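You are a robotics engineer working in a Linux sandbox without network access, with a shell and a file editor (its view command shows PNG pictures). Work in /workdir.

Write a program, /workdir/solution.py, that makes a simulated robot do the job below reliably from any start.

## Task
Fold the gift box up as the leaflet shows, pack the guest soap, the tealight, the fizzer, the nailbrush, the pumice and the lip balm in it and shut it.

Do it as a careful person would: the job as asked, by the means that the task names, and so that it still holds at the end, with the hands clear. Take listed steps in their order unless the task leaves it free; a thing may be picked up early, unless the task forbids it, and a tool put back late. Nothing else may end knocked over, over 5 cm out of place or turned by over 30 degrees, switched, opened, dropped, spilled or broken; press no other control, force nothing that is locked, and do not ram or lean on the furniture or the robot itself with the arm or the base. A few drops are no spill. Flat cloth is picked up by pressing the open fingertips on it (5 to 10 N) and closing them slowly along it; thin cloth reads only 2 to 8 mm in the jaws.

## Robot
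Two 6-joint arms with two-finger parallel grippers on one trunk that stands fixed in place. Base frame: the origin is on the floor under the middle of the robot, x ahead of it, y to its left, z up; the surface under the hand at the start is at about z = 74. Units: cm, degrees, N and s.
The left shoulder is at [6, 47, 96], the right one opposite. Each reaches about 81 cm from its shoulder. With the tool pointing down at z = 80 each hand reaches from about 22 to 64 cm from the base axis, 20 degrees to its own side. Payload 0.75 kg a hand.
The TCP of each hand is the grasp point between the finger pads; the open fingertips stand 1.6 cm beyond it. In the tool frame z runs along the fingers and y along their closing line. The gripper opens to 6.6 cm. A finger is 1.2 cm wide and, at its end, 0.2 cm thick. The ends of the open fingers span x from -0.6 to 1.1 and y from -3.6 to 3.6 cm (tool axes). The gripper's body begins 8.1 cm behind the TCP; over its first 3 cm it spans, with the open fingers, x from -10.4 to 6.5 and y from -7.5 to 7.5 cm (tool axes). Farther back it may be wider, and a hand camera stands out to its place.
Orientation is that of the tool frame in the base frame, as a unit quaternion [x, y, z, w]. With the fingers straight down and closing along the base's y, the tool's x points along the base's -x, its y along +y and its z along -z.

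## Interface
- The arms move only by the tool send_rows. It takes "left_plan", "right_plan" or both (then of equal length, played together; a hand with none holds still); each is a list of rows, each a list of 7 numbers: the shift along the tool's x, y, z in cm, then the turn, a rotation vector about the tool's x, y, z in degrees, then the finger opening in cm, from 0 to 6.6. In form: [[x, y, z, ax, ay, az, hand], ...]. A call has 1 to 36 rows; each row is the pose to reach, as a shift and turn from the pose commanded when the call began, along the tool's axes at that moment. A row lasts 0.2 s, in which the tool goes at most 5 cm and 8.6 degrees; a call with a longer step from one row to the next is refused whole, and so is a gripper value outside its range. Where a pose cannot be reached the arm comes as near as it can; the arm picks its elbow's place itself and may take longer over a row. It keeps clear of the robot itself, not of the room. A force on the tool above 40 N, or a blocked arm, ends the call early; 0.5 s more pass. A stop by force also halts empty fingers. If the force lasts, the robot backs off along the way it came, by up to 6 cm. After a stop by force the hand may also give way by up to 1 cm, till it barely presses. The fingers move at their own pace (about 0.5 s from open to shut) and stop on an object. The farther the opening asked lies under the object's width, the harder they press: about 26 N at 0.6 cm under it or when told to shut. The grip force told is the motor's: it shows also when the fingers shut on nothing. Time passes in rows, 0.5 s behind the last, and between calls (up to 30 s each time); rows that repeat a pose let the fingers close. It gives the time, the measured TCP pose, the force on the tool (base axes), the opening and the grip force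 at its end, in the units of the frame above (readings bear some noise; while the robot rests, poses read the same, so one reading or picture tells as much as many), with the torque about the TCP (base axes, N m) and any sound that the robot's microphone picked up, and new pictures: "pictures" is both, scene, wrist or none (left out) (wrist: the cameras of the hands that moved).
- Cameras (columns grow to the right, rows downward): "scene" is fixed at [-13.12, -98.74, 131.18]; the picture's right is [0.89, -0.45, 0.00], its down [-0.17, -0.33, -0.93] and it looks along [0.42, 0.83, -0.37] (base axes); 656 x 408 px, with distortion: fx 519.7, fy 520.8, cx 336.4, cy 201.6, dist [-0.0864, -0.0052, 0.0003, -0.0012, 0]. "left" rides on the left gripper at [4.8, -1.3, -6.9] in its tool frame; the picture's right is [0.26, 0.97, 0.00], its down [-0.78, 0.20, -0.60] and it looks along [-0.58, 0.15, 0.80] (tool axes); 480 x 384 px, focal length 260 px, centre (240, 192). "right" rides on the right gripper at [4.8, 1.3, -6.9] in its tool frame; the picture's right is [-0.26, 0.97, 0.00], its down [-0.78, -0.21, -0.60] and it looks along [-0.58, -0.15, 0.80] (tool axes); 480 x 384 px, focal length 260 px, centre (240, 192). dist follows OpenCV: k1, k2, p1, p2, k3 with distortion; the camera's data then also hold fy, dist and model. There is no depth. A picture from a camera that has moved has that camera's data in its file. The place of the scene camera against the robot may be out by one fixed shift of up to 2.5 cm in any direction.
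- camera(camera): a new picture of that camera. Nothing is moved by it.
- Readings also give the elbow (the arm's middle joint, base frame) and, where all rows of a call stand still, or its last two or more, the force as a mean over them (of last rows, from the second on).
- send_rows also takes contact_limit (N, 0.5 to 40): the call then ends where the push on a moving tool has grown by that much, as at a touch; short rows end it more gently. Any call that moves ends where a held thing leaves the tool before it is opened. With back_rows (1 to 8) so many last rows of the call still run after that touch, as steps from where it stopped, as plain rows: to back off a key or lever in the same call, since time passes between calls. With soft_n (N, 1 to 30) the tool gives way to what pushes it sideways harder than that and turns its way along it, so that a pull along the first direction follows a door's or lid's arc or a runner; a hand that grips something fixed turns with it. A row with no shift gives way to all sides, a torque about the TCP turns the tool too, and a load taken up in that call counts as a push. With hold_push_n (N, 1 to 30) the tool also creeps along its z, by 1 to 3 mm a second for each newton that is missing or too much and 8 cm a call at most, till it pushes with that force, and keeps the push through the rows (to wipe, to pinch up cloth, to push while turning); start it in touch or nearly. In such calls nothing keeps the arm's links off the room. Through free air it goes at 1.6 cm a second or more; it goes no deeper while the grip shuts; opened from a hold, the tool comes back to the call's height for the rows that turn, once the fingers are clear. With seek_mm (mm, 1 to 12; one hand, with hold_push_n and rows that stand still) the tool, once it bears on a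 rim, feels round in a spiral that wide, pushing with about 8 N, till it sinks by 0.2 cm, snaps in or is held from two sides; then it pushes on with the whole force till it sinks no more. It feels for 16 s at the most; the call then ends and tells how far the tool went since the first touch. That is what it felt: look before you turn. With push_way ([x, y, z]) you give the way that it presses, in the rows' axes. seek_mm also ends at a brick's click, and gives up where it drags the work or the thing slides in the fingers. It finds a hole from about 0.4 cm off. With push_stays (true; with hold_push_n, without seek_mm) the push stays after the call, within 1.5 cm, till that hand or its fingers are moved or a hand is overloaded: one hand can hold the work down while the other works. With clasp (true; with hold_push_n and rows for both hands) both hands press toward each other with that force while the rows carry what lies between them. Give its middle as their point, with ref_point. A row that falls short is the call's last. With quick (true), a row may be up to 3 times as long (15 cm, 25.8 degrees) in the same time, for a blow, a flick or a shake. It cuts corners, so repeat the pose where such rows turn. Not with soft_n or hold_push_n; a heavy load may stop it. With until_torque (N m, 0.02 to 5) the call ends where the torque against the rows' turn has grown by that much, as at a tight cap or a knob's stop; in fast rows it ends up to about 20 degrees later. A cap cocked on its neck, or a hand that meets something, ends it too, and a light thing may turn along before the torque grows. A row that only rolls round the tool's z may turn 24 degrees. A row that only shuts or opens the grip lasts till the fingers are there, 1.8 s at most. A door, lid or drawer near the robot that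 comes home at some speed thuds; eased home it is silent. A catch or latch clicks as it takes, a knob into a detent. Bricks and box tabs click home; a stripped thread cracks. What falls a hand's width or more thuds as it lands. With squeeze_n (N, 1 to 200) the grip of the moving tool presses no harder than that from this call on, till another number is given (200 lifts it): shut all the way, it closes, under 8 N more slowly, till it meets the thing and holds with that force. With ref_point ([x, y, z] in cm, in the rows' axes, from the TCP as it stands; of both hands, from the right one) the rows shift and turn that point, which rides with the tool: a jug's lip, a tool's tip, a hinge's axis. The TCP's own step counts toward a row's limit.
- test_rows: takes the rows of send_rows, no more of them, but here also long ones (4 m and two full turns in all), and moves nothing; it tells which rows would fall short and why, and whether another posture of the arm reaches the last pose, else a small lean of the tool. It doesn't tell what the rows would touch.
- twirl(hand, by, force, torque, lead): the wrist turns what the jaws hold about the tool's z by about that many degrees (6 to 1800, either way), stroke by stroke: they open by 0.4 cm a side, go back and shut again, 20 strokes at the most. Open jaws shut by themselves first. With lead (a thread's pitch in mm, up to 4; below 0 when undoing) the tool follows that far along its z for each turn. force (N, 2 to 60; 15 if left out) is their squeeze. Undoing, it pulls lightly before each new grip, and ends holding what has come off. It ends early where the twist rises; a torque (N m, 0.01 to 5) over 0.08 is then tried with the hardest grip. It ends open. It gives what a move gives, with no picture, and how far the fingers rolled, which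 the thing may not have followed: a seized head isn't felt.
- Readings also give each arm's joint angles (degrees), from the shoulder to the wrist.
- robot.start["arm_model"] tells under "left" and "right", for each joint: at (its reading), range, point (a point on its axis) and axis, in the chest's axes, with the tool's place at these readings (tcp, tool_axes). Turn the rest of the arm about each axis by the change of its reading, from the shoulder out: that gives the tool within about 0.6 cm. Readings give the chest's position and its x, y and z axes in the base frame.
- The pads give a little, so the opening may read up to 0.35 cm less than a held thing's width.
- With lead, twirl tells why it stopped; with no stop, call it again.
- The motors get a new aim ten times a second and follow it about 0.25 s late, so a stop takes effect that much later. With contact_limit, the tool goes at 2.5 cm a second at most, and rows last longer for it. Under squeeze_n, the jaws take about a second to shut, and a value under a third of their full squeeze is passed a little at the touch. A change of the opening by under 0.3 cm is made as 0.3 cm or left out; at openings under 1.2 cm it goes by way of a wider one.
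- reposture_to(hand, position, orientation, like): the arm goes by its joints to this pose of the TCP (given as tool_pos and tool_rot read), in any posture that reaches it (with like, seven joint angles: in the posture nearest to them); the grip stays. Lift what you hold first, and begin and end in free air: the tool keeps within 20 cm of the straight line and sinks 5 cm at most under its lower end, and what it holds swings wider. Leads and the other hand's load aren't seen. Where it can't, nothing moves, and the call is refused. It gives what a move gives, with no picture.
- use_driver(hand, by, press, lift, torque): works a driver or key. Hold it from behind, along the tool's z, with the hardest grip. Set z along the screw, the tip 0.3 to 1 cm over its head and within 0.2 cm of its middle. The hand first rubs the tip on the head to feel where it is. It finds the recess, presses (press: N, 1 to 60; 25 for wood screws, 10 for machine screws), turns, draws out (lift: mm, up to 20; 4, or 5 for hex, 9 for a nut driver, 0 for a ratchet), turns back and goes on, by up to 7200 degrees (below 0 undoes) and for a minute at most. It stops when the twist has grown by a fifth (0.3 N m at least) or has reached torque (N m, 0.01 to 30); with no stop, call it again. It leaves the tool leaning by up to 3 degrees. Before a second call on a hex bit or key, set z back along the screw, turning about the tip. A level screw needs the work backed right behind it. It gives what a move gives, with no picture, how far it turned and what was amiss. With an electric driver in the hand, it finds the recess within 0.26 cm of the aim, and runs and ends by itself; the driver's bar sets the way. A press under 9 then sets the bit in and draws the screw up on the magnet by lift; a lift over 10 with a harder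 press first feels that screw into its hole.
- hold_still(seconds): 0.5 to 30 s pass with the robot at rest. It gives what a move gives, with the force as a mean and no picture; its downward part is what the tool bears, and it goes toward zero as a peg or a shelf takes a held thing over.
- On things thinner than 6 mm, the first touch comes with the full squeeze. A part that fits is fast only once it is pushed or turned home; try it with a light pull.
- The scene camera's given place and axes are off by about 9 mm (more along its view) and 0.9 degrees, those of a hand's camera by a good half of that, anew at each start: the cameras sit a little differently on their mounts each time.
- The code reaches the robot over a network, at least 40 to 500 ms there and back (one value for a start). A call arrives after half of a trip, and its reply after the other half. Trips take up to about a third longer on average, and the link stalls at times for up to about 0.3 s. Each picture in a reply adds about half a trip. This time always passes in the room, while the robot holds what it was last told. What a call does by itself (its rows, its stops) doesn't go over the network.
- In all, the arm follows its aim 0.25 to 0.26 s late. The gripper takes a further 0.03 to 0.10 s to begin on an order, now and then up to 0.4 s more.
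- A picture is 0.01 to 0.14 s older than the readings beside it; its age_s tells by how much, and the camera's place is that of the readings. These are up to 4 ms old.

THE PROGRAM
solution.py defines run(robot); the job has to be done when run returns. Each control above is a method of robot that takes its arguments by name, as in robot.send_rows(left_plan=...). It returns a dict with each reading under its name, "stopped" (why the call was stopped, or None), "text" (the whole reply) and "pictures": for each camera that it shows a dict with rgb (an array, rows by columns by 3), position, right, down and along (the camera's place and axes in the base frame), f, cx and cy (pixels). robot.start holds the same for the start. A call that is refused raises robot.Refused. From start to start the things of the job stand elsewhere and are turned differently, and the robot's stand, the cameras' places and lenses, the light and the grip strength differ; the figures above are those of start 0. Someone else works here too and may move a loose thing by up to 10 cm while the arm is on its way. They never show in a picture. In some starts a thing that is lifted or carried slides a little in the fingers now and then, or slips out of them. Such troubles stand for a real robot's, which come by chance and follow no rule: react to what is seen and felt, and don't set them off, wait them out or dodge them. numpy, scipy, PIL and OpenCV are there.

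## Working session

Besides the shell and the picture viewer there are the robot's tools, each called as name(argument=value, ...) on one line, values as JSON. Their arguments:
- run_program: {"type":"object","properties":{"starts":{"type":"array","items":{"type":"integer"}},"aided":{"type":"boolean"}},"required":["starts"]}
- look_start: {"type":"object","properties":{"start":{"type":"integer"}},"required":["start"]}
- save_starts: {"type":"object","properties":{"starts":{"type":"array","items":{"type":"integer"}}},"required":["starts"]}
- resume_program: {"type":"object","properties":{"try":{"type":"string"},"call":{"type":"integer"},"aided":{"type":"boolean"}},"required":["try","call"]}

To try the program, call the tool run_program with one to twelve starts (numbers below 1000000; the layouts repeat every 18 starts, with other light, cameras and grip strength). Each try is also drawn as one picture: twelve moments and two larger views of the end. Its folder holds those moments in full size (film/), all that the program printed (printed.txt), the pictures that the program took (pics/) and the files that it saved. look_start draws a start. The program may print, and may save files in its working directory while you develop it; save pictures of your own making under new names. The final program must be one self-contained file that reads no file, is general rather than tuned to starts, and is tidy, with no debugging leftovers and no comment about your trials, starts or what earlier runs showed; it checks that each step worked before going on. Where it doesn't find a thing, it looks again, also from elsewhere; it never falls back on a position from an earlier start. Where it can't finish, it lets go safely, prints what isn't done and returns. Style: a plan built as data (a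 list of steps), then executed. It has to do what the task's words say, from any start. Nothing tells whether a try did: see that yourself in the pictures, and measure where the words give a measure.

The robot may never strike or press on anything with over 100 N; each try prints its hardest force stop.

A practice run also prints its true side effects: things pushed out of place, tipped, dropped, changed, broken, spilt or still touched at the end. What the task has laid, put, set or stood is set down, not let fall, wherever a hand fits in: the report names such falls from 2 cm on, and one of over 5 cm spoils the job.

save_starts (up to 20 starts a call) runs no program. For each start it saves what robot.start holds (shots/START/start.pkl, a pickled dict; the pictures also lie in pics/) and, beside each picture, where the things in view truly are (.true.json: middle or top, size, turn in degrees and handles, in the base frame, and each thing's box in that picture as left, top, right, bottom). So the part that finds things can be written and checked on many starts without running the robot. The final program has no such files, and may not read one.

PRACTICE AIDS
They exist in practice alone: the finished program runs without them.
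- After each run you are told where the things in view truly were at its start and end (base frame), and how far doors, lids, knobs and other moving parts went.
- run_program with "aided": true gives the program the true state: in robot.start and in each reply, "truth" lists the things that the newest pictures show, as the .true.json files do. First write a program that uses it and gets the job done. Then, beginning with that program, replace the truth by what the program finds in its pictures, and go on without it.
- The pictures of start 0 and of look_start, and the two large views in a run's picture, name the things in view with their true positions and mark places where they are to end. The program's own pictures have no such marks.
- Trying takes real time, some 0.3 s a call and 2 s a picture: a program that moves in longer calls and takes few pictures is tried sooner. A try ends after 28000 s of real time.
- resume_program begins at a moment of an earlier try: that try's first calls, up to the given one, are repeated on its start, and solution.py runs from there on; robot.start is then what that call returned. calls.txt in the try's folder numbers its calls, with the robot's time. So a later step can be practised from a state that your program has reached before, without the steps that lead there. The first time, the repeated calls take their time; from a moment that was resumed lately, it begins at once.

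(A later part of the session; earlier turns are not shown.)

run_program(starts=[2,1,4,11], aided=true)

```text
start 2: the program ran to its end; ended at 238 s after 90 calls; force stops 0; side effects: none; picture: runs/055_start2/film.png
truly, at the start (base frame, cm): gift box middle [44.0, -4.9, 74.1], turned 172.0 degrees; guest soap middle [44.0, 30.3, 74.9], turned -146.0 degrees; gift box inside top [44.0, -5.1, 74.3], turned 172.0 degrees; tealight middle [43.7, 20.1, 74.8], turned 145.0 degrees; fizzer middle [55.6, 30.8, 74.9], turned -121.0 degrees; nailbrush middle [61.4, -27.0, 74.9], turned 167.0 degrees; pumice middle [54.0, -47.4, 74.9], turned -47.0 degrees; lip balm middle [44.0, -40.2, 74.9], turned 29.0 degrees; gift box right front ear middle [34.0, 6.6, 74.1], turned to -0.0 degrees (shut 90.0, open 0.0); gift box inner wall middle [46.1, 10.0, 74.1], turned to 0.0 degrees (shut 90.0, open 0.0); gift box wall top middle [45.8, 7.4, 74.1], turned to -0.0 degrees (shut 90.0, open 0.0); gift box front wall middle [45.4, 4.8, 74.1], turned to -0.0 degrees (shut 90.0, open 0.0); gift box right back ear middle [31.3, -12.9, 74.1], turned to 0.0 degrees (shut 90.0, open 0.0); gift box right side middle [32.6, -3.3, 74.1], turned to 0.0 degrees (shut 90.0, open 0.0); gift box right lid wing middle [30.9, -22.6, 74.1], turned to 0.0 degrees (shut 90.0, open 0.0); gift box back wall middle [42.7, -14.6, 74.1], turned to -0.0 degrees (shut 90.0, open 0.0)
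truly, at the end (base frame, cm): gift box middle [37.0, -0.3, 74.2], turned 170.0 degrees; guest soap middle [44.0, 30.3, 74.9], turned -146.0 degrees; gift box inside top [37.0, -0.4, 74.3], turned 170.0 degrees; tealight middle [43.7, 20.1, 74.8], turned 145.0 degrees; fizzer middle [55.6, 30.8, 74.9], turned -121.0 degrees; nailbrush middle [61.4, -27.0, 74.9], turned 167.0 degrees; pumice middle [54.0, -47.4, 74.9], turned -47.0 degrees; lip balm middle [44.0, -40.2, 74.9], turned 29.0 degrees; gift box right side middle [28.0, 1.4, 76.5], turned to 89.4 degrees (shut 90.0, open 0.0); gift box front wall middle [38.7, 9.4, 74.2], turned to 0.0 degrees (shut 90.0, open 0.0); gift box right front ear middle [27.7, 10.8, 76.5], turned to -41.8 degrees (shut 90.0, open 0.0); gift box right back ear middle [24.6, -7.2, 76.5], turned to -41.9 degrees (shut 90.0, open 0.0); gift box back wall middle [35.3, -9.9, 74.2], turned to -0.0 degrees (shut 90.0, open 0.0); gift box left side middle [46.2, -1.9, 76.5], turned to 84.3 degrees (shut 90.0, open 0.0); gift box wall top middle [39.2, 12.0, 74.2], turned to -0.0 degrees (shut 90.0, open 0.0); gift box left back ear middle [45.1, -11.5, 76.4], turned to -13.0 degrees (shut 90.0, open 0.0)
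truly, parts that move: gift box right front ear turns from 90 (shut) to 0 (open) degrees: -0 at the start, -78.6 to -0 on the way, -41.8 at the end; gift box inner wall turns from 90 (shut) to 0 (open) degrees: 0 at the start, 0 to 0 on the way, -0 at the end; gift box wall top turns from 90 (shut) to 0 (open) degrees: -0 at the start, -0 to -0 on the way, -0 at the end; gift box front wall turns from 90 (shut) to 0 (open) degrees: -0 at the start, -0 to -0 on the way, 0 at the end; gift box right back ear turns from 90 (shut) to 0 (open) degrees: 0 at the start, -78.6 to 0 on the way, -41.9 at the end; gift box right side turns from 90 (shut) to 0 (open) degrees: 0 at the start, 0 to 160.9 on the way, 89.4 at the end; gift box right lid wing turns from 90 (shut) to 0 (open) degrees: 0 at the start, 0 to 0 on the way, 0 at the end; gift box back wall turns from 90 (shut) to 0 (open) degrees: -0 at the start, -0 to 0.2 on the way, -0 at the end
90 turn in the left front ear: the left hand finds no free way.
90 turn in the left front ear: the left hand finds no free way.
90 clear: the left hand finds no free way.
reached step 2, call 90, t 238, real 763

start 1: the program ran to its end; ended at 1049 s after 428 calls; force stops 0; side effects: none; picture: runs/055_start1/film.png
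truly, at the start (base frame, cm): gift box middle [49.9, -15.3, 74.1], turned 14.0 degrees; guest soap middle [50.5, 25.0, 74.9], turned -20.0 degrees; gift box inside top [49.9, -15.2, 74.3], turned 14.0 degrees; tealight middle [46.1, 35.4, 74.8], turned 77.0 degrees; fizzer middle [36.5, 26.5, 74.9], turned -120.0 degrees; nailbrush middle [55.9, -49.7, 74.9], turned -102.0 degrees; pumice middle [34.2, -39.6, 74.9], turned -78.0 degrees; lip balm middle [56.6, -39.7, 74.9], turned 109.0 degrees; gift box left front ear middle [41.2, -27.8, 74.1], turned to -0.0 degrees (shut 90.0, open 0.0); gift box left side middle [38.8, -18.2, 74.1], turned to 0.0 degrees (shut 90.0, open 0.0); gift box left lid wing middle [35.0, 0.8, 74.1], turned to 0.0 degrees (shut 90.0, open 0.0); gift box lid flap middle [43.1, 11.6, 74.1], turned to 0.0 degrees (shut 90.0, open 0.0); gift box front wall middle [52.3, -24.8, 74.1], turned to -0.0 degrees (shut 90.0, open 0.0); gift box wall top middle [53.0, -27.4, 74.1], turned to -0.0 degrees (shut 90.0, open 0.0); gift box lid middle [45.3, 3.1, 74.1], turned to 0.0 degrees (shut 90.0, open 0.0); gift box inner wall middle [53.6, -30.0, 74.1], turned to 0.0 degrees (shut 90.0, open 0.0)
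truly, at the end (base frame, cm): gift box inside top [40.9, -8.5, 74.3], turned -7.0 degrees; gift box wall top middle [40.0, -15.7, 78.9], turned to 86.6 degrees (shut 90.0, open 0.0); gift box front wall middle [39.9, -16.0, 76.5], turned to 89.4 degrees (shut 90.0, open 0.0); gift box inner wall middle [40.0, -15.3, 76.6], turned to 92.5 degrees (shut 90.0, open 0.0); gift box lid flap middle [40.1, -14.9, 76.3], turned to 84.4 degrees (shut 90.0, open 0.0); gift box lid middle [41.0, -8.0, 78.5], turned to 95.2 degrees (shut 90.0, open 0.0); gift box right side middle [49.9, -9.8, 76.5], turned to 91.4 degrees (shut 90.0, open 0.0); gift box right lid wing middle [49.5, -9.3, 76.7], turned to 91.7 degrees (shut 90.0, open 0.0); gift box left side middle [31.9, -7.5, 76.5], turned to 91.2 degrees (shut 90.0, open 0.0); gift box back wall middle [41.8, -1.2, 76.5], turned to 87.5 degrees (shut 90.0, open 0.0)
truly, parts that move: gift box left front ear turns from 90 (shut) to 0 (open) degrees: -0 at the start, -77.4 to 162.4 on the way, 89.6 at the end; gift box left side turns from 90 (shut) to 0 (open) degrees: 0 at the start, 0 to 160.6 on the way, 91.2 at the end; gift box left lid wing turns from 90 (shut) to 0 (open) degrees: 0 at the start, 0 to 172 on the way, 88.7 at the end; gift box lid flap turns from 90 (shut) to 0 (open) degrees: 0 at the start, 0 to 121.4 on the way, 84.4 at the end; gift box front wall turns from 90 (shut) to 0 (open) degrees: -0 at the start, -0 to 90.6 on the way, 89.4 at the end; gift box wall top turns from 90 (shut) to 0 (open) degrees: -0 at the start, -0 to 98.3 on the way, 86.6 at the end; gift box lid turns from 90 (shut) to 0 (open) degrees: 0 at the start, 0 to 95.3 on the way, 95.2 at the end; gift box inner wall turns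 from 90 (shut) to 0 (open) degrees: 0 at the start, -1.1 to 109.8 on the way, 92.5 at the end
65 fold up the near side: the left side springs back too far.
255 fold the flap of the lid: a hand fell short of its path.
reached step 18, call 428, t 1049, real 3067

start 4: the program ran to its end; ended at 1276 s after 472 calls; force stops 2, the hardest at 41 N; side effects: none; picture: runs/055_start4/film.png
truly, at the start (base frame, cm): gift box middle [48.7, -5.1, 74.1], turned -174.0 degrees; guest soap middle [62.9, 22.5, 74.9], turned 46.0 degrees; gift box inside top [48.7, -5.2, 74.3], turned -174.0 degrees; tealight middle [66.6, 14.6, 74.8], turned -96.0 degrees; fizzer middle [43.8, 25.6, 74.9], turned 82.0 degrees; nailbrush middle [58.7, -47.1, 74.9], turned 85.0 degrees; pumice middle [43.1, -41.0, 74.9], turned 12.0 degrees; lip balm middle [49.7, -43.4, 74.9], turned -87.0 degrees; gift box right lid wing middle [40.2, -25.3, 74.1], turned to 0.0 degrees (shut 90.0, open 0.0); gift box right back ear middle [38.2, -15.9, 74.1], turned to 0.0 degrees (shut 90.0, open 0.0); gift box right front ear middle [36.3, 3.8, 74.1], turned to -0.0 degrees (shut 90.0, open 0.0); gift box lid middle [50.6, -24.0, 74.1], turned to 0.0 degrees (shut 90.0, open 0.0); gift box back wall middle [49.7, -14.8, 74.1], turned to -0.0 degrees (shut 90.0, open 0.0); gift box right side middle [37.2, -6.2, 74.1], turned to 0.0 degrees (shut 90.0, open 0.0); gift box front wall middle [47.7, 4.7, 74.1], turned to -0.0 degrees (shut 90.0, open 0.0); gift box wall top middle [47.5, 7.3, 74.1], turned to -0.0 degrees (shut 90.0, open 0.0)
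truly, at the end (base frame, cm): gift box middle [43.6, -2.8, 74.1], turned 178.0 degrees; fizzer middle [42.7, -0.4, 75.2], turned 69.0 degrees; lip balm middle [47.7, 0.1, 75.2], turned 92.0 degrees; gift box lid flap middle [43.0, -17.2, 90.5], turned to 66.5 degrees (shut 90.0, open 0.0); gift box lid middle [43.1, -16.6, 82.7], turned to 48.9 degrees (shut 90.0, open 0.0); gift box right lid wing middle [34.4, -14.6, 83.5], turned to 89.4 degrees (shut 90.0, open 0.0); gift box left lid wing middle [51.7, -15.3, 83.5], turned to 92.7 degrees (shut 90.0, open 0.0); gift box back wall middle [43.2, -12.4, 75.1], turned to 23.8 degrees (shut 90.0, open 0.0); gift box right back ear middle [36.8, -9.6, 76.5], turned to 91.6 degrees (shut 90.0, open 0.0); gift box wall top middle [43.8, 4.3, 78.8], turned to 92.3 degrees (shut 90.0, open 0.0); gift box front wall middle [43.9, 4.6, 76.5], turned to 89.4 degrees (shut 90.0, open 0.0); gift box inner wall middle [43.8, 3.9, 76.5], turned to 86.8 degrees (shut 90.0, open 0.0); gift box right side middle [34.4, -2.5, 76.5], turned to 89.6 degrees (shut 90.0, open 0.0); gift box left side middle [52.7, -3.2, 76.5], turned to 89.6 degrees (shut 90.0, open 0.0)
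truly, parts that move: gift box right lid wing turns from 90 (shut) to 0 (open) degrees: 0 at the start, 0 to 172 on the way, 89.4 at the end; gift box right back ear turns from 90 (shut) to 0 (open) degrees: 0 at the start, -69 to 171.8 on the way, 91.6 at the end; gift box right front ear turns from 90 (shut) to 0 (open) degrees: -0 at the start, -69 to 168 on the way, 89.6 at the end; gift box lid turns from 90 (shut) to 0 (open) degrees: 0 at the start, 0 to 94.1 on the way, 48.9 at the end; gift box back wall turns from 90 (shut) to 0 (open) degrees: -0 at the start, -0.3 to 90.8 on the way, 23.8 at the end; gift box right side turns from 90 (shut) to 0 (open) degrees: 0 at the start, 0 to 158.4 on the way, 89.6 at the end; gift box front wall turns from 90 (shut) to 0 (open) degrees: -0 at the start, -0 to 91 on the way, 89.4 at the end; gift box wall top turns from 90 (shut) to 0 (open) degrees: -0 at the start, -0 to 97.7 on the way, 92.3 at the end
456 shut the lid: stopped in row 5 (right hand): the force on the tool passed its limit at 40 N (the readings are 
466 shut the lid: stopped in row 21 (right hand): the force on the tool passed its limit at 41 N (the readings are
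reached step 17, call 472, t 1276, real 3832

start 11: the program ran to its end; ended at 421 s after 179 calls; force stops 1, the hardest at 49 N; side effects: none; picture: runs/055_start11/film.png
truly, at the start (base frame, cm): gift box middle [40.6, -0.1, 74.1], turned -154.0 degrees; guest soap middle [36.4, 24.0, 74.9], turned 142.0 degrees; gift box inside top [40.6, -0.3, 74.3], turned -154.0 degrees; tealight middle [47.5, 29.8, 74.8], turned 31.0 degrees; fizzer middle [37.1, 36.1, 74.9], turned 37.0 degrees; nailbrush middle [40.8, -44.1, 74.9], turned 126.0 degrees; pumice middle [48.2, -37.9, 74.9], turned 135.0 degrees; lip balm middle [35.6, -31.2, 74.9], turned -57.0 degrees; gift box right back ear middle [34.5, -13.9, 74.1], turned to 0.0 degrees (shut 90.0, open 0.0); gift box right lid wing middle [39.6, -22.1, 74.1], turned to 0.0 degrees (shut 90.0, open 0.0); gift box back wall middle [44.8, -8.9, 74.1], turned to -0.0 degrees (shut 90.0, open 0.0); gift box lid middle [48.9, -17.2, 74.1], turned to 0.0 degrees (shut 90.0, open 0.0); gift box right side middle [30.2, -5.2, 74.1], turned to 0.0 degrees (shut 90.0, open 0.0); gift box lid flap middle [52.7, -25.1, 74.1], turned to 0.0 degrees (shut 90.0, open 0.0); gift box inner wall middle [34.0, 13.5, 74.1], turned to 0.0 degrees (shut 90.0, open 0.0); gift box wall top middle [35.1, 11.1, 74.1], turned to -0.0 degrees (shut 90.0, open 0.0)
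truly, at the end (base frame, cm): gift box middle [42.2, -4.8, 74.1], turned -161.0 degrees; guest soap middle [36.4, 24.0, 74.9], turned 142.0 degrees; gift box inside top [42.2, -4.9, 74.3], turned -161.0 degrees; tealight middle [47.5, 29.8, 74.8], turned 31.0 degrees; fizzer middle [37.1, 36.1, 74.9], turned 37.0 degrees; nailbrush middle [40.8, -44.1, 74.9], turned 126.0 degrees; pumice middle [48.2, -37.9, 74.9], turned 135.0 degrees; lip balm middle [35.6, -31.2, 74.9], turned -57.0 degrees; gift box right lid wing middle [38.6, -26.4, 74.2], turned to 0.0 degrees (shut 90.0, open 0.0); gift box right back ear middle [34.9, -16.9, 76.6], turned to -41.6 degrees (shut 90.0, open 0.0); gift box lid flap middle [51.3, -31.0, 74.2], turned to 0.0 degrees (shut 90.0, open 0.0); gift box lid middle [48.4, -22.7, 74.1], turned to 0.0 degrees (shut 90.0, open 0.0); gift box back wall middle [45.4, -14.0, 74.1], turned to -0.0 degrees (shut 90.0, open 0.0); gift box inner wall middle [39.3, 3.5, 80.3], turned to 28.1 degrees (shut 90.0, open 0.0); gift box wall top middle [38.8, 4.9, 78.2], turned to 49.8 degrees (shut 90.0, open 0.0); gift box right side middle [33.6, -7.7, 76.5], turned to 91.9 degrees (shut 90.0, open 0.0)
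truly, parts that move: gift box right back ear turns from 90 (shut) to 0 (open) degrees: 0 at the start, -78.9 to 0 on the way, -41.6 at the end; gift box right lid wing turns from 90 (shut) to 0 (open) degrees: 0 at the start, 0 to 0 on the way, 0 at the end; gift box back wall turns from 90 (shut) to 0 (open) degrees: -0 at the start, -0.3 to -0 on the way, -0 at the end; gift box lid turns from 90 (shut) to 0 (open) degrees: 0 at the start, 0 to 0 on the way, 0 at the end; gift box right side turns from 90 (shut) to 0 (open) degrees: 0 at the start, 0 to 161.5 on the way, 91.9 at the end; gift box lid flap turns from 90 (shut) to 0 (open) degrees: 0 at the start, 0 to 0 on the way, 0 at the end; gift box inner wall turns from 90 (shut) to 0 (open) degrees: 0 at the start, -0.8 to 54.3 on the way, 28.1 at the end; gift box wall top turns from 90 (shut) to 0 (open) degrees: -0 at the start, -1.2 to 93.7 on the way, 49.8 at the end
154 roll the front wall over and lock it: stopped in row 3 (left hand): the held thing left the tool; the commande
173 roll the front wall over and lock it: stopped in row 3 (left hand): the force on the tool passed its limit at 
reached step 4, call 179, t 421, real 1187
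```

```bash
cd /workdir; ls; wc -l src/*.py dev/*.py; ls -d runs/* 2>/dev/null | tail -8
```

```text
dev
exp
pics
runs
shots
solution.py
src
src_old
start0
v
    97 src/a_geom.py
   131 src/b_arm.py
   122 src/c_hands.py
   159 src/d_box.py
   139 src/e_view.py
   134 src/f_track.py
   159 src/g_survey.py
   167 src/g_table.py
   102 src/h_stroke.py
   230 src/i_folds.py
   304 src/j_work.py
   385 src/k_steps.py
    63 src/l_plan.py
    40 dev/bot1.py
    10 dev/build.py
    19 dev/cam.py
     9 dev/crop.py
    64 dev/dry.py
    17 dev/env.py
    82 dev/flatfit.py
   116 dev/harness.py
    78 dev/harness_old.py
    34 dev/kin.py
    27 dev/layouts.py
     9 dev/lg.py
    27 dev/lib0.py
    12 dev/mont.py
    17 dev/rect.py
    22 dev/t1.py
    31 dev/t10.py
    16 dev/t11.py
    17 dev/t12.py
    12 dev/t13.py
    13 dev/t14.py
    13 dev/t2.py
    18 dev/t20.py
    40 dev/t21.py
     8 dev/t22.py
    19 dev/t3.py
    37 dev/t4.py
    17 dev/t5.py
    28 dev/t6.py
    12 dev/t7.py
    59 dev/t8.py
    10 dev/t9.py
    17 dev/tables.py
  3142 total
runs/054_start1
runs/054_start10
runs/054_start13
runs/054_start4
runs/055_start1
runs/055_start11
runs/055_start2
runs/055_start4
```

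```bash
cd /workdir; cat src/a_geom.py src/b_arm.py src/c_hands.py
```

```text
from functools import cache
from itertools import product, zip_longest
from typing import Callable, NamedTuple

import numpy as np
import cv2
from scipy.ndimage import map_coordinates, median_filter
from scipy.spatial.distance import cdist
from scipy.spatial.transform import Rotation

TABLE = 74.0
UP = np.array([0.0, 0.0, 1.0])


class Failed(Exception):
    """A step could not be done."""


# ---------------------------------------------------------------- geometry

def vec(*parts):
    return np.array(parts, float)


def unit(v):
    v = np.asarray(v, float)
    return v / np.linalg.norm(v)


def cos(angle):
    return np.cos(np.radians(angle))


def sin(angle):
    return np.sin(np.radians(angle))


def heading(v):
    return float(np.degrees(np.arctan2(v[1], v[0])))


def wrap(angle):
    return (angle + 180.0) % 360.0 - 180.0


def rot_x(a):
    c, s = cos(a), sin(a)
    return np.array([[1, 0, 0], [0, c, -s], [0, s, c]])


def rot_y(a):
    c, s = cos(a), sin(a)
    return np.array([[c, 0, s], [0, 1, 0], [-s, 0, c]])


def rot_z(a):
    c, s = cos(a), sin(a)
    return np.array([[c, -s, 0], [s, c, 0], [0, 0, 1]])


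def turn(v):
    """The matrix of a rotation vector in degrees."""
    x, y, z = v
    angle = (x * x + y * y + z * z) ** 0.5
    if angle < 1e-9:
        return np.eye(3)
    k = np.array([[0, -z, y], [z, 0, -x], [-y, x, 0]]) / angle
    return np.eye(3) + sin(angle) * k + (1 - cos(angle)) * (k @ k)


def turn_vector(rot):
    return Rotation.from_matrix(rot).as_rotvec(degrees=True)


def tool_axes(along, back):
    """The tool's axes from the way its fingers point and the side that its camera is on."""
    z = unit(along)
    x = unit(back - z * (back @ z))
    return np.column_stack([x, np.cross(z, x), z])


def leaning(azimuth, lean, roll):
    """Fingers that point down but for a lean toward an azimuth; at no roll the camera is under them."""
    return rot_z(azimuth) @ rot_y(180 - lean) @ rot_z(roll)


def solve(residuals, guess, mean, spread, noise, reach, rounds=3):
    """Gauss-Newton with a prior, in which residuals beyond reach count less. Gives values and covariance."""
    x = np.array(guess, float)
    for _ in range(rounds):
        r = residuals(x)
        jac = np.column_stack([(residuals(x + step) - r) / 1e-3 for step in np.diag(spread * 1e-3)])
        weight = 1 / (1 + (r / reach) ** 2) / noise ** 2
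        normal = jac.T @ (jac * weight[:, None]) + np.eye(len(x))
        x = x - spread * np.linalg.solve(normal, jac.T @ (weight * r) + (x - mean) / spread)
    return x, np.linalg.inv(normal) * np.outer(spread, spread)


# ---------------------------------------------------------------- the arms

UPPER_ARM = vec(6, 0, 30)
FOREARM = 30.0
WRIST_TO_TCP = 20.0
TIP = vec(0.4, 0, 1.6)
WIDE_OPEN = 6.6
JOINT_RANGE = np.array([[-170, 170], [-100, 68], [19, 172], [-168, 168], [10, 120], [-168, 168]])
JOINT_FRICTION = vec(0.27, 0.74, 0.48, 0.25, 0.13, 0.35)
JOINT_SAG = vec(0, 1.6, 0.53, 0.48, 0.3, 0)
JOINT_GIVE = vec(0.85, 0.25, 0.15, 0.5, 0.25, 1.0)
# Joint offsets, shift and tilt of the shoulder, shift and turn of the camera on its mount.
CALIBRATION_SPREAD = vec(1.5, 1.5, 1.5, 4, 3, 4, 0.8, 0.8, 0.8, 0.5, 0.5, 0.5, 0.5, 0.6, 0.4, 0.4, 0.4)


class Arm:
    """An arm's kinematics, its calibration and what it was last told. Poses are those of the fingertips."""

    def __init__(self, name, reply):
        self.name = name
        self.sign = 1 if name == "right" else -1
        self.shoulder = vec(6, -47 * self.sign, 96)
        self.calibration = np.zeros(len(CALIBRATION_SPREAD))
        self.opening = WIDE_OPEN
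        self.steady = False
        self.read(reply)
        self.take_up()

    def read(self, reply):
        self.joints = np.array(reply[self.name + "_joint angles"], float)[[0, 1, 3, 4, 5, 6]]
        self.gap = float(reply[self.name + "_opening"])
        self.force = np.array(reply[self.name + "_wrist_force"], float)

    def take_up(self):
        """Go on from the readings, where the command is not known."""
        self.aim = self.joints.copy()
        self.drag = np.zeros(6)
        self.command = self.nominal(self.joints - self.sag(self.joints))[:2]
        self.known = False

    def nominal(self, q):
        """TCP, tool axes, elbow and wrist of the ideal arm."""
        upper = rot_z(self.sign * q[0]) @ rot_y(q[1])
        elbow = self.shoulder + upper @ UPPER_ARM
        fore = upper @ rot_y(q[2])
        wrist = elbow + FOREARM * fore[:, 2]
        rot = fore @ rot_z(self.sign * q[3]) @ rot_y(q[4]) @ rot_z(self.sign * q[5])
        return wrist + WRIST_TO_TCP * rot[:, 2], rot, elbow, wrist

    def pose(self, q=None, calibration=None):
        """Where the fingertips truly are at these readings."""
        c = self.calibration if calibration is None else calibration
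        tcp, rot, _, _ = self.nominal((self.joints if q is None else q) + c[:6])
        tilt = turn((c[9], c[10], 0))
        return self.shoulder + c[6:9] + tilt @ (tcp + rot @ TIP - self.shoulder), tilt @ rot

    @property
    def goal(self):
        return self.pose(self.aim)

    def mount(self, calibration=None):
        """The camera's place and axes, from the fingertips."""
        c = self.calibration if calibration is None else calibration
        s = self.sign
        axes = np.array([[-0.2565 * s, -0.775, -0.5775], [0.9665, -0.2058 * s, -0.1531 * s], [0, -0.5975, 0.8019]])
        return vec(4.8, 1.3 * s, -6.9) - TIP + c[11:14], turn(c[14:17]) @ axes

    def camera(self, q, calibration=None):
        tip, rot = self.pose(q, calibration)
        place, axes = self.mount(calibration)
        return tip + rot @ place, rot @ axes

    def reach(self, tips, rots):
        """The readings at which the fingertips have these poses, and how far inside its range each lies."""
        c = self.calibration
        tilt = turn((c[9], c[10], 0))
        rots = tilt.T @ np.asarray(rots)
        wrist = (np.asarray(tips) - self.shoulder - c[6:9]) @ tilt - rots @ (TIP + WRIST_TO_TCP * UP)
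        upper = np.linalg.norm(UPPER_ARM)
        crank = np.arctan2(UPPER_ARM[0], UPPER_ARM[2])
        stretch = (np.sum(wrist ** 2, -1) - upper ** 2 - FOREARM ** 2) / (2 * upper * FOREARM)
        bend = np.arccos(np.clip(stretch, -1, 1))
        azimuth = np.arctan2(wrist[..., 1], wrist[..., 0])
        rise = (np.arctan2(np.hypot(wrist[..., 0], wrist[..., 1]), wrist[..., 2])
                - np.arctan2(FOREARM * np.sin(bend), upper + FOREARM * np.cos(bend)))
        ca, sa, cp, sp = np.cos(azimuth), np.sin(azimuth), np.cos(rise + bend), np.sin(rise + bend)
        fore = np.stack([np.stack([ca * cp, sa * cp, -sp], -1), np.stack([-sa, ca, 0 * ca], -1),
                         np.stack([ca * sp, sa * sp, cp], -1)], -2)
        m = fore @ rots
        q = np.degrees(np.stack([self.sign * azimuth, rise - crank, bend + crank,
                                 self.sign * np.arctan2(m[..., 1, 2], m[..., 0, 2]),
                                 np.arccos(np.clip(m[..., 2, 2], -1, 1)),
                                 self.sign * np.arctan2(m[..., 2, 1], -m[..., 2, 0])], -1)) - c[:6]
        margin = np.minimum(q - JOINT_RANGE[:, 0], JOINT_RANGE[:, 1] - q).min(-1)
        return q, margin - 100 * np.maximum(stretch - 1, 0)

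    def sag(self, q):
        """How far the weight of the arm turns each joint past its command."""
        _, rot, elbow, wrist = self.nominal(q)
        base = rot_z(self.sign * q[0])
        fore = base @ rot_y(q[1] + q[2])
        hand = 9 * rot[:, 2]

        def moment(axis, lever):
            return lever[0] * axis[1] - lever[1] * axis[0]

        beyond_elbow = 1.3 * (wrist - elbow) + 0.9 * hand
        return JOINT_SAG * vec(0, moment(base[:, 1], 2.1 * (elbow - self.shoulder) + beyond_elbow) / 100,
                               moment(base[:, 1], beyond_elbow) / 50,
                               self.sign * moment(fore[:, 2], hand) / 9,
                               moment((fore @ rot_z(self.sign * q[3]))[:, 1], hand) / 9, 0)

    def pressing(self, tip, rot, force):
        """The pose to aim at so that the soft arm bears on what it touches here with this force."""
        q = self.reach(tip, rot)[0]
        return self.pose(q + self.give(q) @ force)

    def give(self, q):
        """How far each joint yields to a newton along each axis at the fingertips."""
        levers = np.array([self.pose(q + step)[0] for step in 0.01 * np.eye(6)]) - self.pose(q)[0]
        return JOINT_GIVE[:, None] * levers / np.radians(0.01) / 100

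    def order(self, q):
        """Aim at these readings: the command makes up for sag and for friction the way each joint turns."""
        if not self.steady:
            self.drag = np.clip(self.drag + (q - self.aim) / (0.3 * JOINT_FRICTION), -1, 1)
        self.aim = q
        self.command = self.nominal(q - self.sag(q) + JOINT_FRICTION * self.drag)[:2]
        return self.command


HAND_CORNERS = np.array([(x, y, z) for x, y in ((-10.8, 2.5), (-10.8, -2.5), (6.1, 2.5), (6.1, -2.5), (-2, 7.5), (2, 7.5),
                                                (-2, -7.5), (2, -7.5)) for z in (-9.7, -13)] + [(0, 3.5, 0), (0, -3.5, 0)])


def between(a, b, count):
    """Poses from just after a up to b, along a straight line."""
    spin = turn_vector(a[1].T @ b[1])
    return [(a[0] + (b[0] - a[0]) * t, a[1] @ turn(spin * t)) for t in np.arange(1, count + 1) / count]


class Hands:
    """Plays paths of both arms as rows and keeps the last reply."""

    def __init__(self, robot):
        self.robot = robot
        self.reply = robot.start
        self.left, self.right = self.arms = [Arm(name, robot.start) for name in ("left", "right")]

    def other(self, arm):
        return self.left if arm is self.right else self.right

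    def take(self, reply):
        self.reply = reply
        for arm in self.arms:
            arm.read(reply)

    def anchor(self, arm):
        """Make the arm's command known by giving it outright; the hand has to be in free air."""
        if arm.known:
            return
        tcp, rot = arm.order(arm.aim)
        like = np.insert(arm.aim, 2, 0)
        self.take(self.robot.reposture_to(hand=arm.name, position=tcp.tolist(), like=like.tolist(),
                                          orientation=Rotation.from_matrix(rot).as_quat().tolist()))
        arm.known = True

    def line(self, arm, poses, speed, start=None):
        """Rows (readings, opening) through poses (tip, axes[, opening]) at a speed in cm a second."""
        rows = []
        last, opening = (arm.goal, arm.opening) if start is None else (arm.pose(start[0]), start[1])
        for pose in poses:
            count = int(np.ceil(max(np.linalg.norm(pose[0] - last[0]) / min(0.2 * speed, 2.5),
                                    np.linalg.norm(turn_vector(last[1].T @ pose[1])) / 5, 1) - 1e-6))
            steps = between(last, pose, count)
            q, margin = arm.reach([s[0] for s in steps], [s[1] for s in steps])
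            if margin.min() < -4:
                raise Failed("the %s arm can't reach %s" % (arm.name, np.round(pose[0], 1)))
            openings = np.linspace(opening, pose[2] if len(pose) > 2 else opening, count + 1)[1:]
            rows += zip(q, openings)
            last, opening = pose, openings[-1]
        return rows

    def swing(self, arm, q, opening, start=None, above=TABLE + 7):
        """Rows that take the joints evenly to these readings, with the shoulder raised to stay above a height."""
        begin = arm.aim if start is None else start[0]

        def lowest(joints):
            tip, rot = arm.pose(joints)
            return tip[2] + (HAND_CORNERS @ rot[2]).min()

        def course(t, lift):
            return begin + (q - begin) * t - vec(0, lift * np.sin(np.pi * t), 0, 0, 0, 0)

        times = np.linspace(0, 1, 9)
        above = min(above, lowest(begin), lowest(q)) - 0.1
        lift = next((k for k in range(0, 30, 2) if all(lowest(course(t, k)) > above for t in times)), 30)
        poses = [arm.nominal(course(t, lift))[:2] for t in times]
        pace = max(max(np.linalg.norm(b[0] - a[0]) / 4.5, np.linalg.norm(turn_vector(a[1].T @ b[1])) / 13)
                   for a, b in zip(poses, poses[1:]))
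        count = int(np.ceil(max(8 * pace, np.abs(q - begin).max() / 14, 1)))
        return [(course(t, lift), opening) for t in np.arange(1, count + 1) / count]

    def follow(self, arm, course, opening):
        """Rows along a course of joint readings, as few as the pace allows."""
        poses = [arm.nominal(q)[:2] for q in course]
        pace = max(max(np.linalg.norm(b[0] - a[0]) / 4.5, np.linalg.norm(turn_vector(a[1].T @ b[1])) / 13)
                   for a, b in zip(poses, poses[1:]))
        count = int(np.ceil(max((len(course) - 1) * pace, np.abs(course[-1] - course[0]).max() / 14, 1)))
        times, known = np.arange(1, count + 1) / count, np.linspace(0, 1, len(course))
        return [(np.array([np.interp(t, known, joint) for joint in np.transpose(course)]), opening) for t in times]

    def play(self, plans, rest=0, **options):
        """Play the rows of one or both arms together; rest adds still rows. Says whether all were played."""
        plans = {arm: rows for arm, rows in plans.items() if rows}
        if not plans:
            return True
        length = max(map(len, plans.values())) + rest
        plans = {arm: rows + rows[-1:] * (length - len(rows)) for arm, rows in plans.items()}
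        pictures = options.pop("pictures", None)
        for first in range(0, length, 36):
            call = dict(options)
            if pictures and first + 36 >= length:
                call["pictures"] = pictures
            for arm, rows in plans.items():
                last = tcp, rot = arm.command
                call[arm.name + "_plan"] = plan = []
                for q, opening in rows[first:first + 36]:
                    now = arm.order(q)
                    if (np.linalg.norm(now[0] - last[0]) > 4.9
                            or np.linalg.norm(turn_vector(last[1].T @ now[1])) > 8.4):
                        call["quick"] = True
                    plan.append([*map(float, rot.T @ (now[0] - tcp)), *map(float, turn_vector(rot.T @ now[1])),
                                 float(np.clip(opening, 0, WIDE_OPEN))])
                    last, arm.opening = now, opening
            self.take(self.robot.send_rows(**call))
            if self.reply["stopped"] or "out of reach" in self.reply["text"]:
                for arm in plans:
                    arm.take_up()
                return False
        return True

    def move(self, arm, poses, speed=8.0, **options):
        return self.play({arm: self.line(arm, poses, speed)}, **options)

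    def view(self, arm):
        """What the arm's camera sees now."""
        picture = self.reply.get("pictures", {}).get(arm.name)
        if picture is None:
            picture = self.robot.camera(camera=arm.name)["pictures"][arm.name]
        return View(picture, arm)
```

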